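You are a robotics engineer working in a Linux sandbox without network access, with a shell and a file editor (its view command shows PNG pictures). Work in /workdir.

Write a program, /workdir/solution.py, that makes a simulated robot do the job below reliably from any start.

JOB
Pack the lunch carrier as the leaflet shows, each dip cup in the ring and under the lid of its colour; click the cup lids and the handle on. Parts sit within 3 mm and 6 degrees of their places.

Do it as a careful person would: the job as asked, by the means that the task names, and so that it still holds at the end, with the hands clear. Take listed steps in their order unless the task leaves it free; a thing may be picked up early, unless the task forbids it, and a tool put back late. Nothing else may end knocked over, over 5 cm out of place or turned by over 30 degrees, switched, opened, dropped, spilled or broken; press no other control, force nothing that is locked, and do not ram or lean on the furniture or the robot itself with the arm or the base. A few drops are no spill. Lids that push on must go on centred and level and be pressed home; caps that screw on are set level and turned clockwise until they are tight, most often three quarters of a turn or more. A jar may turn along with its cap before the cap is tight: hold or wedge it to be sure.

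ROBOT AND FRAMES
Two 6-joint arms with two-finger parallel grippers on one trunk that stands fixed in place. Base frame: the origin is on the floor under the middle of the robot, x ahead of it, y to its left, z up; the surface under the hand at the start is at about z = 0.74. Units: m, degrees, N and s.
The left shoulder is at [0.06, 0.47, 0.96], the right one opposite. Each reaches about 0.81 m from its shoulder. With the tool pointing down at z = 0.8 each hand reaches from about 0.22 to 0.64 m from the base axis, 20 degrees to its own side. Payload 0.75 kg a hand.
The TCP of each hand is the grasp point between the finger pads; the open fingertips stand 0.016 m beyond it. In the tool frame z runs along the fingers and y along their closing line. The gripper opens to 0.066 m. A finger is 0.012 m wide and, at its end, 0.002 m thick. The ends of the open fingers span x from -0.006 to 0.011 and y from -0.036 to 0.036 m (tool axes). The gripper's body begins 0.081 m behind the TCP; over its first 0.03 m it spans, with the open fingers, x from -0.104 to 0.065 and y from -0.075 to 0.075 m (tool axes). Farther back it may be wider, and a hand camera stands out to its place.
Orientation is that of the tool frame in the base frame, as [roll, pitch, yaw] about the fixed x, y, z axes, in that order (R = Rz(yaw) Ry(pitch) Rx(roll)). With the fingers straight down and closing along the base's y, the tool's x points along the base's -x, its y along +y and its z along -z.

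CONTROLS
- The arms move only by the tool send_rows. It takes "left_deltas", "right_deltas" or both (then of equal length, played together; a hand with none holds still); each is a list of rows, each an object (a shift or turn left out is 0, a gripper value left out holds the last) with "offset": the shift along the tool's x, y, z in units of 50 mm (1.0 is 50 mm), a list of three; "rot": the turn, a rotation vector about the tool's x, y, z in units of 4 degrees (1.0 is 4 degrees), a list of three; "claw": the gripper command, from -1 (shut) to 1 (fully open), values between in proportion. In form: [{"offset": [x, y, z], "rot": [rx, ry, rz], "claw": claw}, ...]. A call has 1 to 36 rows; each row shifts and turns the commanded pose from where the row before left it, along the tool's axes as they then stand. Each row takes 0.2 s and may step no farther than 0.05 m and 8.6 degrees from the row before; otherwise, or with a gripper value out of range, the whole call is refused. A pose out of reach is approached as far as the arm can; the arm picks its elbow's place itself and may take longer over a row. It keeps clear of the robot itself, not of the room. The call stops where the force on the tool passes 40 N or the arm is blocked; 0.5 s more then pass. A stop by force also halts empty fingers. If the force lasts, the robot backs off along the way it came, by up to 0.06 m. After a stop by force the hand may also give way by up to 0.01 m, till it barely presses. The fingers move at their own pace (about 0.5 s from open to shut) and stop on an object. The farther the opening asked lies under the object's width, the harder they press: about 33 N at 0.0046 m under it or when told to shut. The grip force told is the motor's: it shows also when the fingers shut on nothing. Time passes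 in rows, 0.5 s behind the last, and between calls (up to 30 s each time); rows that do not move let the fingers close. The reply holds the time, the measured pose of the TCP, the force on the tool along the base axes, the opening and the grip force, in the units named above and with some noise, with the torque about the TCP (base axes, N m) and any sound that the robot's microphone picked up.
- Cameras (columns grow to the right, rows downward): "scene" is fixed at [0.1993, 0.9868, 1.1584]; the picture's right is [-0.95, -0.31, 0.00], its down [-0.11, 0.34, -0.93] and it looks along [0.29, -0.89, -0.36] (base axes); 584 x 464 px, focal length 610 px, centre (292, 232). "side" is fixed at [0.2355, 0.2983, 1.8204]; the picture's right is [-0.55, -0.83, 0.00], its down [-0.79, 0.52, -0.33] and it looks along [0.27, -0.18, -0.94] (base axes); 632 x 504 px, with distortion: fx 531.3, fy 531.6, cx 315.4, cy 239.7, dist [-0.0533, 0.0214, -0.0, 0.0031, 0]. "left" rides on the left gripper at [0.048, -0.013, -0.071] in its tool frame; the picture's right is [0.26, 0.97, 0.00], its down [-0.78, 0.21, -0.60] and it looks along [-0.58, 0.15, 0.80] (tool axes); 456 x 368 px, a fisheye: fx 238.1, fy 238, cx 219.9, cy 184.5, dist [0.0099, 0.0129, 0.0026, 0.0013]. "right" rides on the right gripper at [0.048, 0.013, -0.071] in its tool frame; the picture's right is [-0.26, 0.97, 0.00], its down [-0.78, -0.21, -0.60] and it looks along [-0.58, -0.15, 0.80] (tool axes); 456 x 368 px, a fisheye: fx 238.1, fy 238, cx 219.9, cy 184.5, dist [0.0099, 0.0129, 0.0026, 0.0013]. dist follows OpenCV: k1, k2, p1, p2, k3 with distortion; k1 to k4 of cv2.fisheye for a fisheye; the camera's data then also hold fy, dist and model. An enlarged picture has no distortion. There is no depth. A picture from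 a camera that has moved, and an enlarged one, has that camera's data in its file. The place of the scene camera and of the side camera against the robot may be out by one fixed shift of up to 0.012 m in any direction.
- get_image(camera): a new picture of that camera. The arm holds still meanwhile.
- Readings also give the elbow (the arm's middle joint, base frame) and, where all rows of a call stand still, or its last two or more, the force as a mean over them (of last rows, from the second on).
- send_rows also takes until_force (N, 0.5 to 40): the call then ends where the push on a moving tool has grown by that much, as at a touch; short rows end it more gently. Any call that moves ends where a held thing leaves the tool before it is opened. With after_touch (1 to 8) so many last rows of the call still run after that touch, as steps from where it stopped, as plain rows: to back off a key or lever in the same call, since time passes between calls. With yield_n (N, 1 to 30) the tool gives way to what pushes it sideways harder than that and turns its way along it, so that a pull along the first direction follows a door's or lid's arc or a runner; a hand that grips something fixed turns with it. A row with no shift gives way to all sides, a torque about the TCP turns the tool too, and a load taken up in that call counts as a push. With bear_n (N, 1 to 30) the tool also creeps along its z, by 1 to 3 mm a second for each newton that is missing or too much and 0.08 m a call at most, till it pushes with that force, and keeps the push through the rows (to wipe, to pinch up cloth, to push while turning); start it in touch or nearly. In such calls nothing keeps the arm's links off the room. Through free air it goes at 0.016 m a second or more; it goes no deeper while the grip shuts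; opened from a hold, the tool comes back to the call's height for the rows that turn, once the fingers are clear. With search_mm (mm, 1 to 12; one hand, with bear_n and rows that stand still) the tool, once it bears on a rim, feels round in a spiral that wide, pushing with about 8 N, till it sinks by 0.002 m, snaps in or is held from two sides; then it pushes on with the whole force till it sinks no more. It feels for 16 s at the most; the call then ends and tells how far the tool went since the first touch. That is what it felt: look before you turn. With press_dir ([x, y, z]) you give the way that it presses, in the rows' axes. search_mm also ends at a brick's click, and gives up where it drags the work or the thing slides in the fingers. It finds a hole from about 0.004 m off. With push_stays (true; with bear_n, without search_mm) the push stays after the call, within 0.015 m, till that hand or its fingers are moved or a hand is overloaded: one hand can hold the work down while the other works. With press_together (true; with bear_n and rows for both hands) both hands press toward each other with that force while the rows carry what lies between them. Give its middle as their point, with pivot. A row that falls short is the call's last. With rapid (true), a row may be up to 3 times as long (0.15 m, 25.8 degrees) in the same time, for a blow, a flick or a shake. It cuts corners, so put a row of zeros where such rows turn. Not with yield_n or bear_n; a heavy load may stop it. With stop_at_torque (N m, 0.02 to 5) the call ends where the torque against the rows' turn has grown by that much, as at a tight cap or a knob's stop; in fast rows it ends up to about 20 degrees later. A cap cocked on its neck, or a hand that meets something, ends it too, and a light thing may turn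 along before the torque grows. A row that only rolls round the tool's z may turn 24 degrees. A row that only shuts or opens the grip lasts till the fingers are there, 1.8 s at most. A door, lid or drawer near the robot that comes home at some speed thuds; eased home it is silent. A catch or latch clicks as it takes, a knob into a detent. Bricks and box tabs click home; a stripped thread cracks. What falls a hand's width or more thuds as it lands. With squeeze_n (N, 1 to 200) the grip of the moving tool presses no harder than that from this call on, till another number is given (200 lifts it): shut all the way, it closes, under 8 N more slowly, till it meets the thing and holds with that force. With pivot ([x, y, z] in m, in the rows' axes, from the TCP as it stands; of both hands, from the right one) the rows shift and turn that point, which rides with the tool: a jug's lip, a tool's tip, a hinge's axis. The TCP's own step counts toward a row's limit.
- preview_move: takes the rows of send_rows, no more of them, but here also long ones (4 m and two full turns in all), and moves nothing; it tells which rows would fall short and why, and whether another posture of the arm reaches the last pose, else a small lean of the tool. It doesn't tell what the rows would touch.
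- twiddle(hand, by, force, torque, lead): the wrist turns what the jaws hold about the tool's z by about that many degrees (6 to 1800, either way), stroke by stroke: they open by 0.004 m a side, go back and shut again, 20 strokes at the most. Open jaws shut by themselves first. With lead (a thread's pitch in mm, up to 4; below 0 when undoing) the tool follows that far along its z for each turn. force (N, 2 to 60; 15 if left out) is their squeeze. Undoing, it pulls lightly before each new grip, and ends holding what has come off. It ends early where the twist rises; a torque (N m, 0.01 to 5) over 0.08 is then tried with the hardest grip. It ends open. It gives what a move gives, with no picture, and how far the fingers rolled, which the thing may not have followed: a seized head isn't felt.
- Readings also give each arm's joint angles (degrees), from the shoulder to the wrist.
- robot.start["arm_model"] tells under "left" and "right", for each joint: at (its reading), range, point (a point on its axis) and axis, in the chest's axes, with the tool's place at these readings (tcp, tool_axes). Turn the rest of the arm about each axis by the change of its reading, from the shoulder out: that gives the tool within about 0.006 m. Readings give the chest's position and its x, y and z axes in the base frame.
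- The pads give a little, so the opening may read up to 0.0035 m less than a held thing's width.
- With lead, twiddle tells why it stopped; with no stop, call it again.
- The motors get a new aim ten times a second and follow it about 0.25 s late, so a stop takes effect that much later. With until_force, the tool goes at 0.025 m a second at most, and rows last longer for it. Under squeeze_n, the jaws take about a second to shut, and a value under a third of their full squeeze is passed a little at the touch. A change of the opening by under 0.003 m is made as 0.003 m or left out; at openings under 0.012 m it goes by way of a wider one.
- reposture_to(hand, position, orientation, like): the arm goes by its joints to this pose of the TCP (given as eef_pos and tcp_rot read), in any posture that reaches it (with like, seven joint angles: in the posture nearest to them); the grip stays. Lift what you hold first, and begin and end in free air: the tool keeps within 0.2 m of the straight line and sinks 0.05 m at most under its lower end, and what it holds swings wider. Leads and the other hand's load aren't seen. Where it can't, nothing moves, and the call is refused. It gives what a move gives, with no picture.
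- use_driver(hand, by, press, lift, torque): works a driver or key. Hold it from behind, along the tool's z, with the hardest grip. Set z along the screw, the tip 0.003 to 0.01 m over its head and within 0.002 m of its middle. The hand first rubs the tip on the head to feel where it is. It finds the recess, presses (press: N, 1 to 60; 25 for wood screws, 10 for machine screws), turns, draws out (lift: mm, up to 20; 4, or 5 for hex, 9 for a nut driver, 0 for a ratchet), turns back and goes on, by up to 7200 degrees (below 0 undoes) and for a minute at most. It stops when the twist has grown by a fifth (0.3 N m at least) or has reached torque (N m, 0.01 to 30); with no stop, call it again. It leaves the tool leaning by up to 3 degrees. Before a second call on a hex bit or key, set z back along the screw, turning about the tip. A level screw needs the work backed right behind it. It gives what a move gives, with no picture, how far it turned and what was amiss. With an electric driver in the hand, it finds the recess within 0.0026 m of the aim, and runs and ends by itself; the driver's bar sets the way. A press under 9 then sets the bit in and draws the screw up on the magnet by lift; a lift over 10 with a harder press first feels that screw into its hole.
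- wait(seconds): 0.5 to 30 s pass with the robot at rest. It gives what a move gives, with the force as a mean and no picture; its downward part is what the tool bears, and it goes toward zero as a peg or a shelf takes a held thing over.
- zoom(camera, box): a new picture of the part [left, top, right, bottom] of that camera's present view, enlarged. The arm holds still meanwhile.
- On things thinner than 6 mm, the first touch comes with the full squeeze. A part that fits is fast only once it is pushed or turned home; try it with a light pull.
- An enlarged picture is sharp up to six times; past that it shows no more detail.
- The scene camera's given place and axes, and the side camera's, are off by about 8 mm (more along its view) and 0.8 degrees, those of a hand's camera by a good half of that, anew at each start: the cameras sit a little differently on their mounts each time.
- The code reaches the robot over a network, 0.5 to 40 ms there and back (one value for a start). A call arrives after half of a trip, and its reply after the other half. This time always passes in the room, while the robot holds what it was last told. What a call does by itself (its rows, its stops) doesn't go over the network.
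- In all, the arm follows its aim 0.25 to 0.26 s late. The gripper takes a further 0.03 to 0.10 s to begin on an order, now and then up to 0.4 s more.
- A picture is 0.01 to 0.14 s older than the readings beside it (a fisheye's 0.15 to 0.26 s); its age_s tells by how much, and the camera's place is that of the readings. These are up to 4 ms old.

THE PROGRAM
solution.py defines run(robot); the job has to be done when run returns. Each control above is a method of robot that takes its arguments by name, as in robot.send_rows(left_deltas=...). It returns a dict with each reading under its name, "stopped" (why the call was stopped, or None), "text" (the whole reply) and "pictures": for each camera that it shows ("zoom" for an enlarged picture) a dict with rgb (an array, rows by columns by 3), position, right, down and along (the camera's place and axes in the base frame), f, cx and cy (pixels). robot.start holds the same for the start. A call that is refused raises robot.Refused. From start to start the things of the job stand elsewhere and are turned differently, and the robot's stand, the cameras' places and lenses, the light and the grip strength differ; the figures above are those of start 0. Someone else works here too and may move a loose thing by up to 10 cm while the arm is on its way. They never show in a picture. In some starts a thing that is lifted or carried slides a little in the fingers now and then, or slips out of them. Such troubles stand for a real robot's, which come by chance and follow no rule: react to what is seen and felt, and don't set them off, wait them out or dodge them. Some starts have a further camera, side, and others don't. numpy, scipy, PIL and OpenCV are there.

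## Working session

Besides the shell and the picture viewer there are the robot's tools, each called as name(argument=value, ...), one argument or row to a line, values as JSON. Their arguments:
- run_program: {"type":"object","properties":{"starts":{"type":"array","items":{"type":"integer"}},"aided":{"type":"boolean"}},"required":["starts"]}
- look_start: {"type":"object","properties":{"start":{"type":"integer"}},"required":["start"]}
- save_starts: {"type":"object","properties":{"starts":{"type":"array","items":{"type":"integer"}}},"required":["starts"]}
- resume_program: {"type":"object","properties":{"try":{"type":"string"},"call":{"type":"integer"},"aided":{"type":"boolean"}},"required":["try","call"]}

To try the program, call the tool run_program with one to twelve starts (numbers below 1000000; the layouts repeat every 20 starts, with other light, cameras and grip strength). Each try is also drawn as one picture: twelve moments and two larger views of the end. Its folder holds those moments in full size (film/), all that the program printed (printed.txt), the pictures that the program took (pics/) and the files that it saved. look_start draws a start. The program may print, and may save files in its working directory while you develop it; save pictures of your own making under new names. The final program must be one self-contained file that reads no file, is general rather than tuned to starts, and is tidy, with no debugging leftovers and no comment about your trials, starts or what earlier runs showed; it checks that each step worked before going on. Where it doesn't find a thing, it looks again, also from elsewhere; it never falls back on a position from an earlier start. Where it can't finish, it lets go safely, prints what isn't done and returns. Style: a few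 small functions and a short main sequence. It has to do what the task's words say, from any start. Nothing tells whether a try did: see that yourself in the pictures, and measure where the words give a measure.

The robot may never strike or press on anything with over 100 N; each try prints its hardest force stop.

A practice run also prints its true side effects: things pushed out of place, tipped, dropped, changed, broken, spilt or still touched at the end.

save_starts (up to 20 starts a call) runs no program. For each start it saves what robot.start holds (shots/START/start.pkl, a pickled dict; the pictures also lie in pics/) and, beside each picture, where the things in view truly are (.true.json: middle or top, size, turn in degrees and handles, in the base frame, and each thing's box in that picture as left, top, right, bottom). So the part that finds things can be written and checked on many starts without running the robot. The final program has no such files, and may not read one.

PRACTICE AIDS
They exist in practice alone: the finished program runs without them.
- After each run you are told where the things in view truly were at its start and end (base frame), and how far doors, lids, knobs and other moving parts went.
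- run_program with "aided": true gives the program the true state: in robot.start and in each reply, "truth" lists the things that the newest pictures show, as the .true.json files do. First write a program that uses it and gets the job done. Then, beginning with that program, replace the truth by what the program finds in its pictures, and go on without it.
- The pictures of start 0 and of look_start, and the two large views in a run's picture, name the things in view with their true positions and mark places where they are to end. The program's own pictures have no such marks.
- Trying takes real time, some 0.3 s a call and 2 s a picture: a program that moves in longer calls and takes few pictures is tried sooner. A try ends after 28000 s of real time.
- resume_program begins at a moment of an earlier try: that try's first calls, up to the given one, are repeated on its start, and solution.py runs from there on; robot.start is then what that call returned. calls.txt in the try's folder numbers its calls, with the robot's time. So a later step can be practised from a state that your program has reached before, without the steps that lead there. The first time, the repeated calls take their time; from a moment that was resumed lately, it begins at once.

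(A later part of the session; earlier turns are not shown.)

run_program(
  starts=[6,14,29,48,49,53,56,66,72,77,82,83],
  aided=true,
)

```text
start 6: the program ran to its end; ended at 973 s after 655 calls; force stops 0; side effects: none; picture: runs/048_start6/film.png
truly, at the start (base frame, m): carrier frame middle [0.48, 0.03, 0.824], turned -11.0 degrees; blue rice tin middle [0.35, 0.33, 0.769], turned -90.0 degrees; red adobo tin middle [0.51, 0.33, 0.769], turned -90.0 degrees; yellow dip tin middle [0.35, -0.245, 0.769], turned -90.0 degrees; red dip cup middle [0.555, 0.176, 0.757], turned 147.0 degrees; yellow dip cup middle [0.296, 0.192, 0.757], turned -29.0 degrees; green dip cup middle [0.457, 0.167, 0.757], turned 31.0 degrees; carrier lid middle [0.51, -0.24, 0.759], turned -90.0 degrees; red cup lid middle [0.397, 0.185, 0.749], turned -90.0 degrees; yellow cup lid middle [0.471, -0.344, 0.749], turned 76.0 degrees; green cup lid middle [0.555, -0.365, 0.749], turned -90.0 degrees; carrier handle middle [0.375, -0.39, 0.775], turned 0.0 degrees; carrier lid tray middle [0.43, -0.29, 0.748], turned -90.0 degrees; rice and adobo tray middle [0.43, 0.28, 0.746], turned -90.0 degrees; lunch carrier leaflet middle [0.719, 0.104, 0.873], turned -93.0 degrees
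truly, at the end (base frame, m): carrier frame middle [0.304, -0.001, 0.824], turned 1.0 degrees; blue rice tin middle [0.304, -0.002, 0.772], turned -179.0 degrees; red adobo tin middle [0.304, -0.002, 0.817], turned -179.0 degrees; yellow dip tin middle [0.305, -0.002, 0.862], turned 1.0 degrees; red dip cup middle [0.275, -0.02, 0.858], turned 16.0 degrees; yellow dip cup middle [0.304, 0.031, 0.858], turned 49.0 degrees; green dip cup middle [0.335, -0.019, 0.858], turned 43.0 degrees; carrier lid middle [0.305, -0.001, 0.897], turned -58.0 degrees; red cup lid middle [0.275, -0.02, 0.871], turned 165.0 degrees; yellow cup lid middle [0.304, 0.031, 0.871], turned 2.0 degrees; green cup lid middle [0.335, -0.019, 0.871], turned -166.0 degrees; carrier handle middle [0.304, -0.001, 0.922], turned 1.0 degrees; rice and adobo tray middle [0.429, 0.278, 0.746], turned -90.0 degrees; carrier lid tray middle [0.434, -0.29, 0.748], turned -90.0 degrees
Trouble: the frame has moved.

start 14: the program ran to its end; ended at 930 s after 605 calls; force stops 0; side effects: none; picture: runs/048_start14/film.png
truly, at the start (base frame, m): carrier frame middle [0.512, 0.129, 0.824], turned 17.0 degrees; blue rice tin middle [0.361, 0.509, 0.769], turned 69.0 degrees; red adobo tin middle [0.561, 0.469, 0.769], turned -179.0 degrees; yellow dip tin middle [0.4, -0.095, 0.769], turned -90.0 degrees; red dip cup middle [0.593, 0.365, 0.757], turned 12.0 degrees; yellow dip cup middle [0.332, 0.329, 0.757], turned -64.0 degrees; green dip cup middle [0.493, 0.34, 0.757], turned -90.0 degrees; carrier lid middle [0.56, -0.09, 0.759], turned -90.0 degrees; red cup lid middle [0.412, 0.365, 0.749], turned -82.0 degrees; yellow cup lid middle [0.563, -0.261, 0.749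], turned 111.0 degrees; green cup lid middle [0.618, -0.231, 0.749], turned -168.0 degrees; carrier handle middle [0.403, -0.219, 0.753], turned -170.0 degrees; carrier lid tray middle [0.48, -0.14, 0.748], turned -90.0 degrees; rice and adobo tray middle [0.458, 0.436, 0.746], turned -90.0 degrees; lunch carrier leaflet middle [0.772, 0.151, 0.873], turned -93.0 degrees
truly, at the end (base frame, m): carrier frame middle [0.34, 0.117, 0.824], turned 0.0 degrees; blue rice tin middle [0.34, 0.117, 0.772], turned 0.0 degrees; red adobo tin middle [0.341, 0.117, 0.817], turned 180.0 degrees; yellow dip tin middle [0.341, 0.116, 0.862], turned 0.0 degrees; red dip cup middle [0.312, 0.099, 0.858], turned -138.0 degrees; yellow dip cup middle [0.342, 0.149, 0.858], turned 50.0 degrees; green dip cup middle [0.372, 0.099, 0.858], turned -120.0 degrees; carrier lid middle [0.341, 0.117, 0.897], turned -74.0 degrees; red cup lid middle [0.312, 0.099, 0.871], turned 53.0 degrees; yellow cup lid middle [0.342, 0.149, 0.871], turned -165.0 degrees; green cup lid middle [0.372, 0.099, 0.871], turned -32.0 degrees; carrier handle middle [0.34, 0.117, 0.922], turned 180.0 degrees; rice and adobo tray middle [0.458, 0.436, 0.746], turned -90.0 degrees; carrier lid tray middle [0.483, -0.14, 0.748], turned -89.0 degrees

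start 29: the program ran to its end; ended at 924 s after 631 calls; force stops 0; side effects: none; picture: runs/048_start29/film.png
truly, at the start (base frame, m): carrier frame middle [0.495, 0.129, 0.824], turned -177.0 degrees; blue rice tin middle [0.4, 0.48, 0.769], turned -90.0 degrees; red adobo tin middle [0.56, 0.48, 0.769], turned -90.0 degrees; yellow dip tin middle [0.4, -0.095, 0.769], turned -90.0 degrees; red dip cup middle [0.556, 0.348, 0.757], turned 36.0 degrees; yellow dip cup middle [0.355, 0.32, 0.757], turned -162.0 degrees; green dip cup middle [0.481, 0.24, 0.754], turned 134.0 degrees; carrier lid middle [0.56, -0.09, 0.759], turned -90.0 degrees; red cup lid middle [0.447, 0.335, 0.749], turned -90.0 degrees; yellow cup lid middle [0.545, -0.238, 0.749], turned -90.0 degrees; green cup lid middle [0.605, -0.215, 0.749], turned -90.0 degrees; carrier handle middle [0.425, -0.24, 0.775], turned 0.0 degrees; carrier lid tray middle [0.48, -0.14, 0.748], turned -90.0 degrees; rice and adobo tray middle [0.48, 0.43, 0.746], turned -90.0 degrees
truly, at the end (base frame, m): carrier frame middle [0.351, 0.115, 0.824], turned -179.0 degrees; blue rice tin middle [0.351, 0.115, 0.772], turned -179.0 degrees; red adobo tin middle [0.351, 0.115, 0.817], turned -179.0 degrees; yellow dip tin middle [0.352, 0.115, 0.862], turned 1.0 degrees; red dip cup middle [0.323, 0.098, 0.858], turned -124.0 degrees; yellow dip cup middle [0.352, 0.149, 0.858], turned -67.0 degrees; green dip cup middle [0.382, 0.098, 0.858], turned 148.0 degrees; carrier lid middle [0.352, 0.115, 0.897], turned -59.0 degrees; red cup lid middle [0.323, 0.098, 0.871], turned 46.0 degrees; yellow cup lid middle [0.352, 0.149, 0.871], turned 48.0 degrees; green cup lid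 middle [0.382, 0.098, 0.871], turned 106.0 degrees; carrier handle middle [0.351, 0.115, 0.922], turned 1.0 degrees; rice and adobo tray middle [0.483, 0.43, 0.746], turned -90.0 degrees; carrier lid tray middle [0.48, -0.14, 0.748], turned -90.0 degrees

start 48: the program ran to its end; ended at 997 s after 667 calls; force stops 0; side effects: none; picture: runs/048_start48/film.png
truly, at the start (base frame, m): carrier frame middle [0.441, 0.147, 0.824], turned -108.0 degrees; blue rice tin middle [0.35, 0.48, 0.769], turned -90.0 degrees; red adobo tin middle [0.527, 0.44, 0.769], turned 1.0 degrees; yellow dip tin middle [0.35, -0.095, 0.769], turned -90.0 degrees; red dip cup middle [0.57, 0.303, 0.757], turned -5.0 degrees; yellow dip cup middle [0.285, 0.357, 0.757], turned -38.0 degrees; green dip cup middle [0.464, 0.313, 0.757], turned 39.0 degrees; carrier lid middle [0.51, -0.09, 0.759], turned -90.0 degrees; red cup lid middle [0.363, 0.358, 0.749], turned 91.0 degrees; yellow cup lid middle [0.497, -0.191, 0.749], turned 7.0 degrees; green cup lid middle [0.555, -0.215, 0.749], turned -90.0 degrees; carrier handle middle [0.375, -0.24, 0.775], turned 0.0 degrees; carrier lid tray middle [0.43, -0.14, 0.748], turned -90.0 degrees; rice and adobo tray middle [0.43, 0.43, 0.746], turned -90.0 degrees; lunch carrier leaflet middle [0.723, 0.044, 0.873], turned -94.0 degrees
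truly, at the end (base frame, m): carrier frame middle [0.316, 0.132, 0.824], turned 3.0 degrees; blue rice tin middle [0.315, 0.132, 0.772], turned -177.0 degrees; red adobo tin middle [0.316, 0.132, 0.817], turned 2.0 degrees; yellow dip tin middle [0.315, 0.133, 0.862], turned 3.0 degrees; red dip cup middle [0.287, 0.115, 0.858], turned -132.0 degrees; yellow dip cup middle [0.314, 0.167, 0.858], turned 5.0 degrees; green dip cup middle [0.346, 0.118, 0.858], turned 23.0 degrees; carrier lid middle [0.315, 0.133, 0.897], turned 48.0 degrees; red cup lid middle [0.287, 0.115, 0.871], turned 64.0 degrees; yellow cup lid middle [0.314, 0.167, 0.871], turned 31.0 degrees; green cup lid middle [0.346, 0.118, 0.871], turned -11.0 degrees; carrier handle middle [0.316, 0.132, 0.922], turned 3.0 degrees; rice and adobo tray middle [0.433, 0.427, 0.746], turned -89.0 degrees; carrier lid tray middle [0.43, -0.139, 0.748], turned -90.0 degrees
Trouble: the lid does not sit well.

start 49: the program ran to its end; ended at 970 s after 652 calls; force stops 0; side effects: none; picture: runs/048_start49/film.png
truly, at the start (base frame, m): carrier frame middle [0.495, 0.129, 0.824], turned -177.0 degrees; blue rice tin middle [0.4, 0.48, 0.769], turned -90.0 degrees; red adobo tin middle [0.56, 0.48, 0.769], turned -90.0 degrees; yellow dip tin middle [0.4, -0.095, 0.769], turned -90.0 degrees; red dip cup middle [0.556, 0.348, 0.757], turned 36.0 degrees; yellow dip cup middle [0.355, 0.32, 0.757], turned -162.0 degrees; green dip cup middle [0.481, 0.24, 0.754], turned 134.0 degrees; carrier lid middle [0.56, -0.09, 0.759], turned -90.0 degrees; red cup lid middle [0.447, 0.335, 0.749], turned -90.0 degrees; yellow cup lid middle [0.545, -0.238, 0.749], turned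 -90.0 degrees; green cup lid middle [0.605, -0.215, 0.749], turned -90.0 degrees; carrier handle middle [0.425, -0.24, 0.775], turned 0.0 degrees; carrier lid tray middle [0.48, -0.14, 0.748], turned -90.0 degrees; rice and adobo tray middle [0.48, 0.43, 0.746], turned -90.0 degrees
truly, at the end (base frame, m): carrier frame middle [0.347, 0.115, 0.824], turned -180.0 degrees; blue rice tin middle [0.347, 0.115, 0.772], turned -179.0 degrees; red adobo tin middle [0.347, 0.115, 0.817], turned -179.0 degrees; yellow dip tin middle [0.348, 0.114, 0.862], turned 0.0 degrees; red dip cup middle [0.318, 0.096, 0.858], turned -107.0 degrees; yellow dip cup middle [0.348, 0.148, 0.858], turned -53.0 degrees; green dip cup middle [0.378, 0.097, 0.858], turned 144.0 degrees; carrier lid middle [0.349, 0.114, 0.897], turned -59.0 degrees; red cup lid middle [0.318, 0.096, 0.871], turned 46.0 degrees; yellow cup lid middle [0.348, 0.148, 0.871], turned 63.0 degrees; green cup lid middle [0.378, 0.097, 0.871], turned 104.0 degrees; carrier handle middle [0.347, 0.115, 0.922], turned 0.0 degrees; rice and adobo tray middle [0.484, 0.431, 0.746], turned -91.0 degrees; carrier lid tray middle [0.48, -0.14, 0.748], turned -90.0 degrees

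start 53: the program ran to its end; ended at 959 s after 618 calls; force stops 0; side effects: none; picture: runs/048_start53/film.png
truly, at the start (base frame, m): carrier frame middle [0.437, 0.11, 0.824], turned 0.0 degrees; blue rice tin middle [0.4, 0.48, 0.769], turned -90.0 degrees; red adobo tin middle [0.56, 0.48, 0.769], turned -90.0 degrees; yellow dip tin middle [0.4, -0.095, 0.769], turned -90.0 degrees; red dip cup middle [0.615, 0.295, 0.757], turned -10.0 degrees; yellow dip cup middle [0.359, 0.303, 0.757], turned -171.0 degrees; green dip cup middle [0.435, 0.25, 0.754], turned -4.0 degrees; carrier lid middle [0.56, -0.09, 0.759], turned -90.0 degrees; red cup lid middle [0.441, 0.353, 0.749], turned 17.0 degrees; yellow cup lid middle [0.545, -0.238, 0.749], turned -90.0 degrees; green cup lid middle [0.622, -0.224, 0.749], turned 51.0 degrees; carrier handle middle [0.362, -0.224, 0.755], turned 180.0 degrees; carrier lid tray middle [0.48, -0.14, 0.748], turned -90.0 degrees; rice and adobo tray middle [0.48, 0.43, 0.746], turned -90.0 degrees; lunch carrier leaflet middle [0.767, 0.16, 0.873], turned -91.0 degrees
truly, at the end (base frame, m): carrier frame middle [0.349, 0.089, 0.824], turned 1.0 degrees; blue rice tin middle [0.349, 0.089, 0.772], turned -179.0 degrees; red adobo tin middle [0.349, 0.089, 0.817], turned -179.0 degrees; yellow dip tin middle [0.349, 0.089, 0.862], turned 1.0 degrees; red dip cup middle [0.321, 0.071, 0.858], turned -99.0 degrees; yellow dip cup middle [0.348, 0.123, 0.858], turned -35.0 degrees; green dip cup middle [0.38, 0.072, 0.858], turned 36.0 degrees; carrier lid middle [0.349, 0.089, 0.897], turned -61.0 degrees; red cup lid middle [0.321, 0.071, 0.871], turned 162.0 degrees; yellow cup lid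 middle [0.348, 0.123, 0.871], turned 46.0 degrees; green cup lid middle [0.38, 0.072, 0.871], turned 165.0 degrees; carrier handle middle [0.349, 0.089, 0.922], turned -179.0 degrees; rice and adobo tray middle [0.48, 0.431, 0.746], turned -90.0 degrees; carrier lid tray middle [0.48, -0.14, 0.748], turned -90.0 degrees

start 56: the program ran to its end; ended at 891 s after 591 calls; force stops 0; side effects: none; picture: runs/048_start56/film.png
truly, at the start (base frame, m): carrier frame middle [0.455, 0.089, 0.824], turned 102.0 degrees; blue rice tin middle [0.45, 0.43, 0.769], turned -90.0 degrees; red adobo tin middle [0.61, 0.43, 0.769], turned -90.0 degrees; yellow dip tin middle [0.45, -0.145, 0.769], turned -90.0 degrees; red dip cup middle [0.654, 0.274, 0.757], turned -110.0 degrees; yellow dip cup middle [0.43, 0.285, 0.757], turned -90.0 degrees; green dip cup middle [0.565, 0.285, 0.757], turned -90.0 degrees; carrier lid middle [0.61, -0.14, 0.759], turned -90.0 degrees; red cup lid middle [0.497, 0.285, 0.749], turned -90.0 degrees; yellow cup lid middle [0.546, -0.372, 0.745], turned 178.0 degrees; green cup lid middle [0.641, -0.296, 0.749], turned 156.0 degrees; carrier handle middle [0.475, -0.29, 0.775], turned 0.0 degrees; carrier lid tray middle [0.53, -0.19, 0.748], turned -90.0 degrees; rice and adobo tray middle [0.53, 0.38, 0.746], turned -90.0 degrees
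truly, at the end (base frame, m): carrier frame middle [0.399, 0.063, 0.824], turned -179.0 degrees; blue rice tin middle [0.4, 0.063, 0.772], turned -179.0 degrees; red adobo tin middle [0.399, 0.063, 0.817], turned -179.0 degrees; yellow dip tin middle [0.4, 0.064, 0.862], turned 1.0 degrees; red dip cup middle [0.372, 0.046, 0.858], turned 99.0 degrees; yellow dip cup middle [0.399, 0.097, 0.858], turned 26.0 degrees; green dip cup middle [0.43, 0.048, 0.858], turned -116.0 degrees; carrier lid middle [0.399, 0.064, 0.897], turned -60.0 degrees; red cup lid middle [0.372, 0.046, 0.871], turned -118.0 degrees; yellow cup lid middle [0.399, 0.097, 0.871], turned 65.0 degrees; green cup lid middle [0.43, 0.048, 0.871], turned -169.0 degrees; carrier handle middle [0.399, 0.063, 0.922], turned 1.0 degrees; rice and adobo tray middle [0.532, 0.379, 0.746], turned -90.0 degrees; carrier lid tray middle [0.53, -0.19, 0.748], turned -90.0 degrees

start 66: the program ran to its end; ended at 949 s after 632 calls; force stops 0; side effects: none; picture: runs/048_start66/film.png
truly, at the start (base frame, m): carrier frame middle [0.48, 0.03, 0.824], turned -11.0 degrees; blue rice tin middle [0.35, 0.33, 0.769], turned -90.0 degrees; red adobo tin middle [0.51, 0.33, 0.769], turned -90.0 degrees; yellow dip tin middle [0.35, -0.245, 0.769], turned -90.0 degrees; red dip cup middle [0.555, 0.176, 0.757], turned 147.0 degrees; yellow dip cup middle [0.296, 0.192, 0.757], turned -29.0 degrees; green dip cup middle [0.457, 0.167, 0.757], turned 31.0 degrees; carrier lid middle [0.51, -0.24, 0.759], turned -90.0 degrees; red cup lid middle [0.397, 0.185, 0.749], turned -90.0 degrees; yellow cup lid middle [0.471, -0.344, 0.749], turned 76.0 degrees; green cup lid middle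 [0.555, -0.365, 0.749], turned -90.0 degrees; carrier handle middle [0.375, -0.39, 0.775], turned 0.0 degrees; carrier lid tray middle [0.43, -0.29, 0.748], turned -90.0 degrees; rice and adobo tray middle [0.43, 0.28, 0.746], turned -90.0 degrees
truly, at the end (base frame, m): carrier frame middle [0.303, 0.001, 0.824], turned 0.0 degrees; blue rice tin middle [0.303, 0.001, 0.772], turned 180.0 degrees; red adobo tin middle [0.303, 0.0, 0.817], turned 179.0 degrees; yellow dip tin middle [0.303, 0.001, 0.862], turned 0.0 degrees; red dip cup middle [0.274, -0.016, 0.858], turned -4.0 degrees; yellow dip cup middle [0.303, 0.034, 0.858], turned 85.0 degrees; green dip cup middle [0.333, -0.016, 0.858], turned 34.0 degrees; carrier lid middle [0.303, 0.001, 0.897], turned 121.0 degrees; red cup lid middle [0.274, -0.016, 0.871], turned -105.0 degrees; yellow cup lid middle [0.303, 0.034, 0.871], turned 16.0 degrees; green cup lid middle [0.333, -0.016, 0.871], turned 137.0 degrees; carrier handle middle [0.303, 0.001, 0.922], turned 0.0 degrees; carrier lid tray middle [0.43, -0.29, 0.748], turned -90.0 degrees; rice and adobo tray middle [0.433, 0.278, 0.746], turned -90.0 degrees

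start 72: the program ran to its end; ended at 732 s after 496 calls; force stops 0; side effects: none; picture: runs/048_start72/film.png
truly, at the start (base frame, m): carrier frame middle [0.576, 0.058, 0.824], turned -19.0 degrees; blue rice tin middle [0.45, 0.38, 0.769], turned -90.0 degrees; red adobo tin middle [0.61, 0.38, 0.769], turned -90.0 degrees; yellow dip tin middle [0.45, -0.195, 0.769], turned -90.0 degrees; red dip cup middle [0.649, 0.258, 0.757], turned 17.0 degrees; yellow dip cup middle [0.408, 0.212, 0.757], turned 56.0 degrees; green dip cup middle [0.565, 0.235, 0.757], turned -90.0 degrees; carrier lid middle [0.592, -0.217, 0.759], turned 0.0 degrees; red cup lid middle [0.509, 0.201, 0.749], turned -86.0 degrees; yellow cup lid middle [0.595, -0.338, 0.749], turned -90.0 degrees; green cup lid middle [0.655, -0.315, 0.749], turned -90.0 degrees; carrier handle middle [0.475, -0.34, 0.775], turned 0.0 degrees; carrier lid tray middle [0.53, -0.24, 0.748], turned -90.0 degrees; rice and adobo tray middle [0.53, 0.33, 0.746], turned -90.0 degrees
truly, at the end (base frame, m): carrier frame middle [0.395, 0.066, 0.824], turned 3.0 degrees; blue rice tin middle [0.395, 0.066, 0.772], turned -176.0 degrees; red adobo tin middle [0.395, 0.066, 0.817], turned -177.0 degrees; yellow dip tin middle [0.395, 0.065, 0.862], turned 3.0 degrees; red dip cup middle [0.366, 0.046, 0.858], turned -102.0 degrees; yellow dip cup middle [0.377, 0.194, 0.761], turned -88.0 degrees; green dip cup middle [0.565, 0.235, 0.757], turned -90.0 degrees; carrier lid middle [0.592, -0.217, 0.759], turned 0.0 degrees; red cup lid middle [0.509, 0.201, 0.749], turned -86.0 degrees; yellow cup lid middle [0.498, 0.274, 0.749], turned 165.0 degrees; green cup lid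 middle [0.398, 0.272, 0.749], turned -15.0 degrees; carrier handle middle [0.475, -0.34, 0.775], turned 0.0 degrees; rice and adobo tray middle [0.53, 0.33, 0.746], turned -90.0 degrees; carrier lid tray middle [0.53, -0.24, 0.748], turned -90.0 degrees
Trouble: the yellow cup has moved.
Trouble: the left arm stopped: stopped in row 3 (left hand): the held thing left the tool; the commanded pose is now the measured one.
Trouble: the yellow cup is not where it fell.
Trouble: the yellow cup is not where it fell.
Trouble: the yellow cup cannot be turned.
Trouble: the yellow cup is not where it fell.
Trouble: the yellow cup is not where it fell.
Trouble: the yellow cup cannot be turned.
NOT DONE 6 ['yellow cup']

start 77: the program ran to its end; ended at 982 s after 660 calls; force stops 0; side effects: none; picture: runs/048_start77/film.png
truly, at the start (base frame, m): carrier frame middle [0.502, 0.078, 0.824], turned 87.0 degrees; blue rice tin middle [0.35, 0.43, 0.769], turned -90.0 degrees; red adobo tin middle [0.51, 0.43, 0.769], turned -90.0 degrees; yellow dip tin middle [0.35, -0.145, 0.769], turned -90.0 degrees; red dip cup middle [0.562, 0.259, 0.757], turned 136.0 degrees; yellow dip cup middle [0.33, 0.285, 0.757], turned -90.0 degrees; green dip cup middle [0.457, 0.269, 0.757], turned -87.0 degrees; carrier lid middle [0.51, -0.14, 0.759], turned -90.0 degrees; red cup lid middle [0.396, 0.255, 0.749], turned -41.0 degrees; yellow cup lid middle [0.502, -0.263, 0.749], turned -22.0 degrees; green cup lid middle [0.576, -0.27, 0.749], turned 108.0 degrees; carrier handle middle [0.375, -0.29, 0.775], turned 0.0 degrees; carrier lid tray middle [0.43, -0.19, 0.748], turned -90.0 degrees; rice and adobo tray middle [0.43, 0.38, 0.746], turned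 -90.0 degrees; lunch carrier leaflet middle [0.72, 0.094, 0.873], turned -90.0 degrees
truly, at the end (base frame, m): carrier frame middle [0.303, 0.074, 0.824], turned -176.0 degrees; blue rice tin middle [0.303, 0.074, 0.772], turned -176.0 degrees; red adobo tin middle [0.303, 0.074, 0.817], turned -176.0 degrees; yellow dip tin middle [0.304, 0.074, 0.862], turned 4.0 degrees; red dip cup middle [0.276, 0.054, 0.858], turned 1.0 degrees; yellow dip cup middle [0.302, 0.107, 0.858], turned 19.0 degrees; green dip cup middle [0.335, 0.058, 0.858], turned -105.0 degrees; carrier lid middle [0.303, 0.074, 0.898], turned -52.0 degrees; red cup lid middle [0.276, 0.054, 0.871], turned -79.0 degrees; yellow cup lid middle [0.302, 0.107, 0.871], turned 47.0 degrees; green cup lid middle [0.335, 0.058, 0.871], turned -86.0 degrees; carrier handle middle [0.303, 0.074, 0.922], turned 4.0 degrees; rice and adobo tray middle [0.434, 0.379, 0.746], turned -89.0 degrees; carrier lid tray middle [0.43, -0.191, 0.748], turned -90.0 degrees
Trouble: the right arm stopped: stopped in row 5 (right hand): the held thing left the tool; the commanded pose is now the measured one.

start 82: the program ran to its end; ended at 1016 s after 670 calls; force stops 0; side effects: none; picture: runs/048_start82/film.png
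truly, at the start (base frame, m): carrier frame middle [0.455, 0.142, 0.824], turned -116.0 degrees; blue rice tin middle [0.427, 0.517, 0.769], turned 166.0 degrees; red adobo tin middle [0.61, 0.48, 0.769], turned -90.0 degrees; yellow dip tin middle [0.45, -0.095, 0.769], turned -90.0 degrees; red dip cup middle [0.725, 0.448, 0.754], turned 37.0 degrees; yellow dip cup middle [0.396, 0.341, 0.757], turned -180.0 degrees; green dip cup middle [0.565, 0.335, 0.757], turned -90.0 degrees; carrier lid middle [0.61, -0.09, 0.759], turned -90.0 degrees; red cup lid middle [0.496, 0.319, 0.749], turned -111.0 degrees; yellow cup lid middle [0.595, -0.238, 0.749], turned -90.0 degrees; green cup lid middle [0.65, -0.26, 0.749], turned 97.0 degrees; carrier handle middle [0.475, -0.24, 0.775], turned 0.0 degrees; carrier lid tray middle [0.53, -0.14, 0.748], turned -90.0 degrees; rice and adobo tray middle [0.53, 0.43, 0.746], turned -90.0 degrees
truly, at the end (base frame, m): carrier frame middle [0.405, 0.129, 0.824], turned 2.0 degrees; blue rice tin middle [0.406, 0.128, 0.772], turned 1.0 degrees; red adobo tin middle [0.406, 0.128, 0.817], turned -178.0 degrees; yellow dip tin middle [0.406, 0.129, 0.862], turned 2.0 degrees; red dip cup middle [0.377, 0.111, 0.858], turned -112.0 degrees; yellow dip cup middle [0.405, 0.163, 0.858], turned -92.0 degrees; green dip cup middle [0.436, 0.113, 0.858], turned -114.0 degrees; carrier lid middle [0.406, 0.13, 0.897], turned -74.0 degrees; red cup lid middle [0.377, 0.111, 0.871], turned -132.0 degrees; yellow cup lid middle [0.405, 0.163, 0.871], turned 135.0 degrees; green cup lid middle [0.436, 0.113, 0.871], turned 109.0 degrees; carrier handle middle [0.405, 0.129, 0.922], turned 2.0 degrees; rice and adobo tray middle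 [0.531, 0.427, 0.746], turned -89.0 degrees
Trouble: the left arm stopped: stopped in row 6 (left hand): the held thing left the tool; the commanded pose is now the measured one.
Trouble: the fingers missed the yellow cup.
Trouble: the right arm stopped: stopped in row 6 (right hand): the held thing left the tool; the commanded pose is now the measured one.

start 83: the program ran to its end; ended at 1031 s after 676 calls; force stops 0; side effects: none; picture: runs/048_start83/film.png
truly, at the start (base frame, m): carrier frame middle [0.397, 0.097, 0.824], turned -55.0 degrees; blue rice tin middle [0.35, 0.43, 0.769], turned -90.0 degrees; red adobo tin middle [0.51, 0.43, 0.769], turned -90.0 degrees; yellow dip tin middle [0.335, -0.166, 0.769], turned 87.0 degrees; red dip cup middle [0.56, 0.29, 0.757], turned 3.0 degrees; yellow dip cup middle [0.287, 0.267, 0.757], turned -143.0 degrees; green dip cup middle [0.465, 0.285, 0.757], turned -90.0 degrees; carrier lid middle [0.52, -0.106, 0.759], turned -83.0 degrees; red cup lid middle [0.397, 0.285, 0.749], turned -90.0 degrees; yellow cup lid middle [0.435, -0.377, 0.745], turned -77.0 degrees; green cup lid middle [0.568, -0.298, 0.749], turned -79.0 degrees; carrier handle middle [0.375, -0.29, 0.775], turned 0.0 degrees; carrier lid tray middle [0.43, -0.19, 0.748], turned -90.0 degrees; rice and adobo tray middle [0.43, 0.38, 0.746], turned -90.0 degrees; lunch carrier leaflet middle [0.716, 0.064, 0.873], turned -89.0 degrees
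truly, at the end (base frame, m): carrier frame middle [0.308, 0.076, 0.824], turned 2.0 degrees; blue rice tin middle [0.308, 0.075, 0.772], turned -178.0 degrees; red adobo tin middle [0.309, 0.075, 0.817], turned -178.0 degrees; yellow dip tin middle [0.308, 0.076, 0.862], turned -178.0 degrees; red dip cup middle [0.337, 0.093, 0.858], turned 31.0 degrees; yellow dip cup middle [0.309, 0.041, 0.858], turned 136.0 degrees; green dip cup middle [0.277, 0.091, 0.858], turned 90.0 degrees; carrier lid middle [0.308, 0.076, 0.899], turned -66.0 degrees; red cup lid middle [0.337, 0.093, 0.871], turned 47.0 degrees; yellow cup lid middle [0.309, 0.041, 0.871], turned -72.0 degrees; green cup lid middle [0.277, 0.091, 0.871], turned 17.0 degrees; carrier handle middle [0.308, 0.076, 0.922], turned 2.0 degrees; rice and adobo tray middle [0.43, 0.379, 0.746], turned -90.0 degrees; carrier lid tray middle [0.43, -0.19, 0.748], turned -90.0 degrees
Trouble: the yellow cap has moved.
Trouble: the yellow cap does not slip into place.
```

```bash
cd /workdir/dev; wc -l *.py; cat g_steps.py
```

```text
    82 a_geom.py
   169 b_shapes.py
    62 base0.py
   169 c_view.py
     7 chk.py
   226 d_arm.py
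    23 e1.py
    35 e2.py
    21 e3.py
    45 e4.py
    10 e5.py
   249 e_world.py
     4 ed.py
   123 f_plan.py
    82 fit0.py
   420 g_steps.py
    16 lay.py
     7 load.py
   493 p1_core.py
    84 shapes0.py
    15 t_bias.py
    23 t_cal.py
    14 t_cal2.py
    12 t_fr.py
    10 t_fr2.py
    21 t_hop.py
    16 t_loc2.py
    26 t_loc3.py
    22 t_log.py
     6 t_pl2.py
    21 t_pl3.py
    43 t_plan.py
    13 t_q.py
    11 t_res.py
    18 t_set.py
    22 t_stiff.py
    28 t_survey.py
    10 t_sway.py
     8 t_sway2.py
    43 t_watch.py
    11 t_z.py
    22 tl.py
    19 view0.py
    26 x_bench.py
    24 x_cap.py
    18 x_drop.py
    24 x_prev.py
     3 x_pull.py
    17 x_stair.py
    25 x_sync.py
   116 z_dbg.py
  3014 total


# ---------------------------------------------------------------- handling

def hover_over(arm, name, T, tool):
    """Bring the camera to a good view of a part, with the tool turned like this."""
    part, tool = PARTS[name], tool.copy()
    ahead = arm.camera[:3, 3] + part.distance * np.array([-0.28, 0, 0.96])
    tool[:3, 3] = apply(T, part.paint[1] * UP) - tool[:3, :3] @ (ahead * [1, 0, 1])
    arm.travel(arm.drawn_in(tool, 0.58))


def holds(arm, name):
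    """Shut the fingers, and tell whether they stop on this part."""
    part = PARTS[name]
    arm.grip(0, squeeze_n=part.squeeze)
    return part.width - min(0.005, 0.6 * part.width) < arm.gap < part.width + 0.004


def pick_up(bench, arm, name, T, grasp):
    part = PARTS[name]
    bench.other(arm).park()
    arm.grip(OPEN)
    hover_over(arm, name, T, T @ grasp)
    if not bench.aboard(T):
        bench.homes[name] = T
    bench.finders[name] = arm
    del bench.places[name]
    T = examine(arm, name, T, 0.02)
    if T is None:
        raise Failed(f'the {name} is not where it was')
    room = clearance(T @ grasp, part.width + 0.016, obstacles(bench))
    if room < -0.007 or not arm.reaches(shift(z=0.03) @ T @ grasp, 0.597):
        bench.places[name] = T
        raise Failed(f'the {name} has to be taken in another way')
    arm.move(T @ grasp @ shift(z=-0.05))
    arm.grip(part.width + np.clip(0.008 + room, 0.009, 0.016))
    T, quality, _ = arm.look(outline_points(part.outline, T), 0.006).refine(part.outline, T, 0.002)
    if quality < 0.45:
        raise Failed(f'the {name} has moved')
    arm.move(T @ grasp @ shift(z=-0.04 if name == 'frame' else -0.025), 0.012)
    arm.move(T @ grasp, 0.01, adapt=False)
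    if not holds(arm, name):
        raise Failed(f'the fingers missed the {name}')
    arm.load, arm.held = name, inv(arm.pose) @ T
    arm.move(shift(z=0.04) @ arm.pose, 0.012)


def convey(bench, arm, goal):
    """Carry the held part to a pose of the tool, only as high as the things on its way demand, lest it fall far."""
    free, z = partial(passes, arm, obstacles(bench)), arm.pose[2, 3]
    while True:
        level = arm.raised(goal, z - goal[2, 3])
        way = [arm.as_true(arm.forward(q)) for q in arm.path(arm.as_read(level), 0.04)]
        clear = len([*takewhile(free, way)])
        if clear == len(way) or z >= CRUISE:
            break
        here = way[clear - 1] if clear > 3 else way[0]
        if clear > 3:
            arm.move(here, 0.03)
        rises = np.arange(0.02, CRUISE - z, 0.01)
        rise = next((r for r in rises if all(free(arm.raised(T, r)) for T in way[clear:clear + 5])), CRUISE - z + 0.001)
        z += rise
        arm.move(arm.raised(here, z - here[2, 3]), 0.03)
    arm.move(level, 0.03)
    arm.move(goal, 0.03)


def let_go(arm):
    arm.grip(arm.gap + 0.009)
    arm.load = None
    arm.move(arm.pose @ shift(z=-0.05), 0.015)


def set_down(bench, arm, goal):
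    """Stand the held part at a place. It may have slid or hang askew, and then comes to stand where its foot is."""
    name, tool = arm.load, goal @ inv(arm.held)
    convey(bench, arm, shift(z=0.045) @ tool)
    with suppress(Failed):
        aside = (goal - track(arm, arm, 0.015))[:2, 3]
        tool = shift(*aside, apply(goal @ inv(arm.held) - tool, TIP)[2]) @ tool
    arm.move(shift(z=0.018) @ tool, 0.012)
    arm.move(shift(z=-0.002) @ tool, 0.008, adapt=False)
    let_go(arm)
    bench.forget('frame')               # while it is loose, its tall posts are checked before every move
    seen = examine(arm, name, goal, 0.025)
    if seen is None:
        raise Failed(f'the {name} is not seen where it was set down')
    bench.places[name] = seen


def fetch(bench, name, goals, lift, *ignored):
    """Pick a part up so that it can be brought to one of its goals; the other arm passes it on if need be."""
    bench.survey()
    way = plan(bench, name, goals, lift, *ignored)
    for spot in () if way else relay_spots(bench, name):
        passing = plan(bench, name, turned(name, spot), 0.035)
        if passing:
            pick_up(bench, *passing[:-1])
            set_down(bench, passing[0], passing[-1])
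            bench.survey()
            way = plan(bench, name, goals, lift, *ignored)
            break
    if not way:
        raise Failed(f'no arm can bring the {name} to its place')
    pick_up(bench, *way[:-1])
    return way[0], way[-1]


def carry(bench, name, spots):
    set_down(bench, *fetch(bench, name, [T for spot in spots for T in turned(name, spot)], 0.035))
    bench.survey()


def track(arm, eye, span=None, outline=None):
    """Measure by this or the other arm's camera where the held part is; it may have tipped in the fingers."""
    outline, T = outline or PARTS[arm.load].outline, arm.pose @ arm.held
    span = span or (0.002 if eye is arm else 0.005)
    view = eye.look(outline_points(outline, T), span + 0.006)
    arm.hide_fingers(view)
    T, quality, _ = view.locate(outline, [T], span) if span > 0.003 else view.refine(outline, T, 0.001)
    if quality < 0.55:
        tipped = [arm.pose @ turn_about(TIP, a) @ arm.held for a in product(range(-10, 11, 5), range(-10, 11, 5), (-5, 0, 5))]
        other, better, _ = view.locate(outline, tipped, max(span, 0.008))
        if better > max(quality + 0.05, 0.5):
            T, quality = other, better
    if quality < 0.75 * PARTS[arm.load].least:
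        raise Failed(f'the {arm.load} is not seen in the hand')
    arm.held = inv(arm.pose) @ T
    return T


def see_past(arm, eye, outline, poses, span, tilt):
    """Measure a thing past the part that an arm holds over it."""
    view = eye.look(outline_points(outline, poses[0]), span + 0.004)
    arm.hide_fingers(view)
    view.hide(outline_points(PARTS[arm.load].outline, arm.pose @ arm.held, view.pose[:3, 3]))
    T, quality, covariance = view.locate(outline, poses, span, tilt) if span > 0.003 else view.refine(outline, poses[0], span)
    if quality < 0.4:
        raise Lost(f'the place for the {arm.load} is not seen')
    return T, covariance


def descend(arm, eye, goal, height, adapt=False):
    """Lower the held part to so high over its goal. Gives the miss, as a camera sees it."""
    arm.move(shift(z=height) @ goal @ inv(arm.held), 0.01, adapt)
    return inv(shift(z=height) @ goal) @ track(arm, eye)


def steer(arm, eye, goal, height, within):
    """Descend till the part is in line. The joints go true only one way, so each try starts from above."""
    for attempt in range(6):
        if attempt:
            arm.move(shift(z=0.014) @ arm.pose, 0.012, adapt=False)
        miss = descend(arm, eye, goal, height, adapt=True)
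        if norm(miss[:2, 3]) < within and norm(angles(miss)) < 1.5:
            break


def proud(name, miss):
    """How far the highest side of a part stands over its place."""
    return miss[2, 3] + PARTS[name].radius * norm(miss[:2, 2])


def settle(arm, eye, goal):
    """Ease the held part into its seat, and let go of it."""
    tool = goal @ inv(arm.held)
    for height in 0.003, 0, -0.002:
        arm.move(shift(z=height) @ tool, 0.006, adapt=False)
        arm.stir(1.0)
        if arm.clicked or proud(arm.load, inv(goal) @ track(arm, eye, outline=PARTS[arm.load].top)) < 0.005:
            return let_go(arm)
    raise Failed(f'the {arm.load} does not slip into place')


def confirm(bench, eye, name, goal, within):
    """Check that a part which has been let go sits at its goal, and count it as packed."""
    outline = PARTS[name].top or PARTS[name].outline
    T, quality, _ = eye.look(outline_points(outline, goal), 0.008).locate(outline, [goal], 0.004, 3)
    if quality < 0.75 * PARTS[name].least:
        bench.places[name] = goal
        raise Failed(f'the {name} is not seen at its place')
    bench.places[name], miss = T, inv(goal) @ T
    if norm(miss[:2, 3]) > 0.008 or proud(name, miss) > within:
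        raise Failed(f'the {name} does not sit well')
    bench.stack[name] = inv(bench.places['frame']) @ goal


def press(arm, touch):
    """Push down with the shut fingertips, from a pose in which they just touch, till it clicks."""
    arm.grip(0, squeeze_n=200)
    arm.move(shift(z=0.02) @ touch)
    arm.move(shift(z=0.008) @ touch, 0.012)
    with suppress(Failed):
        arm.move(touch, 0.01, adapt=False)
        for _ in range(10):
            if not arm.clicked:
                arm.send([shift(z=-0.006) @ arm.command])
    arm.move(shift(z=0.02) @ touch, 0.01)


def click_on(bench, name, tips):
    """Look closely at a part and press it home. One that does not click has to be put on anew."""
    T = bench.places[name]
    arm, tip = min(product(bench.arms, tips), key=lambda way: 1000 * norm(way[0].wrist(T @ way[1])) + abs(way[0].joints(T @ way[1])[5]))
    bench.other(arm).park()
    arm.grip(OPEN)
    hover_over(arm, name, T, T @ tip)
    T = examine(arm, name, T, 0.008)
    if T is None:
        raise Lost(f'the {name} is not where it was put')
    press(arm, stood(T) @ tip)
    if not arm.clicked:
        del bench.stack[name]
        raise Failed(f'the {name} was not heard to click')


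def inspect(bench, name):
    """Look down on a small part from close by, to tell how it lies. Gives the arm that is nearest to it."""
    bench.survey()
    part, T = PARTS[name], bench.locate(name)
    middle = apply(T, part.height / 2 * UP)
    arm = min(bench.arms, key=lambda arm: norm(middle - arm.shoulder))
    bench.other(arm).park()
    arm.grip(OPEN)
    hover_over(arm, name, T, turn(z=heading(middle - arm.shoulder)) @ DOWN)
    view, spot = arm.look(middle[None], 0.05), shift(*middle[:2], TRAY) @ turn(z=heading(T[:, 2]))
    options = [spot], [spot @ turn(z=a) @ part.lying[0] for a in range(-90, 90, 10)]
    T, quality, _ = max((view.locate(part.outline, poses, 0.02, 1) for poses in options), key=lambda fit: fit[1])
    del bench.places[name]
    if quality < part.least:
        raise Failed(f'the {name} is not where it fell')
    wrong_end = not fallen(T) and hollow(view, name, T) != name.endswith('cup')
    bench.places[name] = T @ upturned(part.height) if wrong_end else T
    return arm


def stand_up(bench, name):
    """Bring a small part that fell over back on its foot, a quarter turn at a time."""
    for _ in range(7):
        arm = inspect(bench, name)
        if not fallen(bench.places[name]):
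            return bench.upset.remove(name)
        way = plan_turn(bench, arm, name)
        pick_up(bench, *way[:-1])
        set_down(bench, way[0], way[-1])
    raise Failed(f'the {name} does not come to stand')


def recover(bench):
    """Free the hands after a failure: put back what is still held, and withdraw."""
    for arm in sorted(bench.arms, key=lambda arm: arm.load is not None):
        if arm.load and holds(arm, arm.load):
            arm.move(shift(z=max(0, CRUISE - arm.pose[2, 3])) @ arm.pose, 0.012, adapt=False)
            homes, points = turned(arm.load, bench.homes[arm.load]), obstacles(bench)
            set_down(bench, arm, min(homes, key=lambda T: strain(arm, T @ inv(arm.held), 0.04, arm.gap, points, -1)))
        elif arm.load or arm.pose[2, 3] < CRUISE - 0.02:
            let_go(arm)
        arm.park()
        arm.anchor()


# ---------------------------------------------------------------- the steps of the leaflet

def place_frame(bench, name):
    """Pass the cups and their lids to the left arm, and stand the frame where both arms can work on it."""
    bench.survey()
    left, right, gap = bench.left, bench.right, layout(bench)[1]
    for small in [f'{c} {kind}' for kind in ('cup', 'cap') for c in COLOURS]:
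        if bench.locate(small)[1, 3] < gap[1] + 0.11:
            cost = lambda spots: abs(reach(left, spots) - 0.42) + 5 * np.maximum(0, gap[1] + 0.19 - spots[:, 1])
            carry(bench, small, free_spots(bench, small, 0.04, cost)[:1])
    cost = lambda spots: 4 * np.maximum(0, reach(left, spots) - 0.53) + reach(right, spots)
    goals = [T for T in free_spots(bench, name, 0.03, cost) if T[2, 3] == TABLE]
    for _ in range(3):
        miss = inv(goals[0]) @ bench.locate(name)
        if norm(miss[:2, 3]) < 0.02 and abs(wrap(heading(miss[:, 0]), 180)) < 12 and not askew(name, miss):
            bench.stack[name] = np.eye(4)
            return
        carry(bench, name, goals[:1])
    raise Failed('the frame does not come to stand between the arms')


def watch(bench, arm, goal):
    """Have the other hand's camera measure the frame and the part held over it. Gives the goal as it sees it."""
    eye, F = bench.other(arm), bench.places['frame']
    hand = np.concatenate([apply(T, HAND_POINTS) for T in (arm.pose, goal @ inv(arm.held))])
    eye.grip(OPEN)
    eye.travel(lookout(eye, apply(F, 0.15 * UP), hand))
    track(arm, eye, 0.025)
    outline = partial(stack_outline, [name for name in bench.stack if name in SEATS])
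    bench.restack(stood(eye.learn(*see_past(arm, eye, outline, [F @ turn(z=a) for a in (0, -3, 3, -6, 6)], 0.025, 4))))
    track(arm, eye, 0.012)
    return bench.places['frame'] @ inv(F) @ goal


def lower_on(bench, name):
    """Lower a tin, the lid or the handle on to the carrier while the other hand's camera watches."""
    mouth = {'lid': 0.008, 'handle': POST_TOP - SEATS['handle']}.get(name, POST_TOP - EAR - SEATS[name])
    arm, goal = fetch(bench, name, turned(name, bench.places['frame'] @ shift(z=SEATS[name])), mouth + 0.045)
    convey(bench, arm, shift(z=mouth + 0.045) @ goal @ inv(arm.held))
    eye, goal = bench.other(arm), watch(bench, arm, goal)
    descend(arm, eye, goal, mouth + 0.025, adapt=True)
    steer(arm, eye, goal, mouth + 0.006, 0.001 if name == 'handle' else 0.0016)
    for height in np.arange(mouth - 0.008, 0.005, -0.035):
        if proud(name, descend(arm, eye, goal, height)) > 0.012:
            raise Failed(f'the {name} is caught on its way down')
    if name == 'lid' and proud(name, descend(arm, eye, goal, 0)) < 0.003:
        let_go(arm)
    else:
        settle(arm, eye, goal)
    confirm(bench, eye, name, goal, 0.006 if name == 'handle' else 0.003)
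    eye.park()


def find_rings(bench):
    """Look into the yellow tin for the rings that are not yet known."""
    arm, tin = bench.left, bench.places['yellow tin']
    bench.right.park()
    arm.grip(OPEN)
    hover_over(arm, 'yellow tin', tin, turn(z=heading(tin[:3, 3] - arm.shoulder)) @ DOWN)
    tin = examine(arm, 'yellow tin', tin, 0.02)
    if tin is None:
        raise Lost('the yellow tin is not where it was')
    bench.restack(tin @ inv(bench.stack['yellow tin']))
    view = arm.look(outline_points(rim_outline, tin))
    poses = [tin @ turn(z=a) @ shift(RING_CIRCLE, 0, TIN_FLOOR) for a in range(0, 360, 2)]
    for name in [c + ' ring' for c in COLOURS if c + ' ring' not in bench.stack]:
        ring = PARTS[name]
        T = max(poses, key=lambda T: view.painted(apply(T, circle(*ring.paint, 40)[0]), ring.colour))
        seen, quality, _ = view.refine(ring.outline, T, 0.002)
        if quality < 0.5 or not has_colour(view, name, seen):
            raise Failed(f'the {name} was not found')
        bench.places[name], bench.stack[name] = T, inv(bench.places['frame']) @ T


def filled_ring_outline(colour, eye):
    return only(ring_outline(colour, eye), clear_of(eye, 0.017, 0, 0.027)) + cup_top_outline(colour, eye)


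def centre_on(bench, name, wide, fine, seat):
    """Set a cup into its ring, or a lid on its cup, by the hand's own camera. Gives the arm and the place.

    wide, fine: outlines of what lies below, to find it and to measure it.
    """
    colour = PARTS[name].colour
    if colour + ' ring' not in bench.stack:
        find_rings(bench)
    goals = [bench.places[colour + ' ring'] @ shift(z=seat) @ turn(z=a) for a in (0, -12, 12, -24, 24)]
    arm, goal = fetch(bench, name, goals, 0.07, colour + ' ring', colour + ' cup')
    convey(bench, arm, shift(z=0.07) @ goal @ inv(arm.held))
    track(arm, arm, 0.008)
    for outline, span, height, within in (wide, 0.012, 0.028 + seat, 0.01), (fine, 0.002, 0.01, 0.0012):
        below = partial(placed, partial(outline, colour), shift(z=-seat))
        goal[:3, 3] = see_past(arm, arm, below, [goal], span, 0.5)[0][:3, 3]
        steer(arm, arm, goal, height, within)
    settle(arm, arm, goal)
    return arm, goal


def seat_cup(bench, name):
    arm, goal = centre_on(bench, name, ring_outline, ring_outline, 0)
    confirm(bench, arm, name, goal, 0.006)


def cap_cup(bench, name):
    if name not in bench.stack and not bench.clicked:
        arm, goal = centre_on(bench, name, filled_ring_outline, cup_top_outline, CAP_SEAT)
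        confirm(bench, arm, name, goal, 0.006)
        press(arm, bench.places[name] @ pinch(0.0105 * UP))
    if not bench.clicked:
        click_on(bench, name, [pinch(0.0105 * UP, yaw) for yaw in range(0, 360, 30)])


def fit_handle(bench, name):
    if name not in bench.stack and not bench.clicked:
        lower_on(bench, name)
    if not bench.clicked:
        click_on(bench, name, [pinch((BAR + 0.009) * UP, yaw) for yaw in (90, -90)])


STEPS = {'frame': place_frame, 'blue tin': lower_on, 'red tin': lower_on, 'yellow tin': lower_on,
         **{c + ' cup': seat_cup for c in COLOURS}, **{c + ' cap': cap_cup for c in COLOURS},
         'lid': lower_on, 'handle': fit_handle}


def take_stock(bench, trouble, afresh):
    """After a failure: find what was lost, or everything afresh, and stand up what fell over."""
    bench.upset |= {name for name in bench.homes if PARTS[name].height and name not in bench.places}
    if isinstance(trouble, Lost):
        bench.find_carrier()
    if afresh:
        bench.forget(*LOOSE)
    for name in sorted(bench.upset):
        stand_up(bench, name)


def attempt(bench, step, *arguments):
    """Do a step; after a failure, clear up and try it again. Tells whether it was done."""
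    trouble = None
    bench.left.clicked = bench.right.clicked = False
    for count in range(8):
        try:
            if trouble:
                recover(bench)
                take_stock(bench, trouble, afresh=count % 3 == 2)
            step(bench, *arguments)
            return True
        except (Failed, bench.left.robot.Refused, LookupError, ValueError) as failure:
            trouble = failure
            print(f'Trouble: {failure}.')
    return False


def run(robot):
    bench, todo = Bench(robot), list(STEPS)
    while todo and attempt(bench, STEPS[todo[0]], todo[0]):
        del todo[0]
    attempt(bench, recover)
    print('Not done: ' + ', '.join(todo) if todo else 'The carrier is packed.')
```

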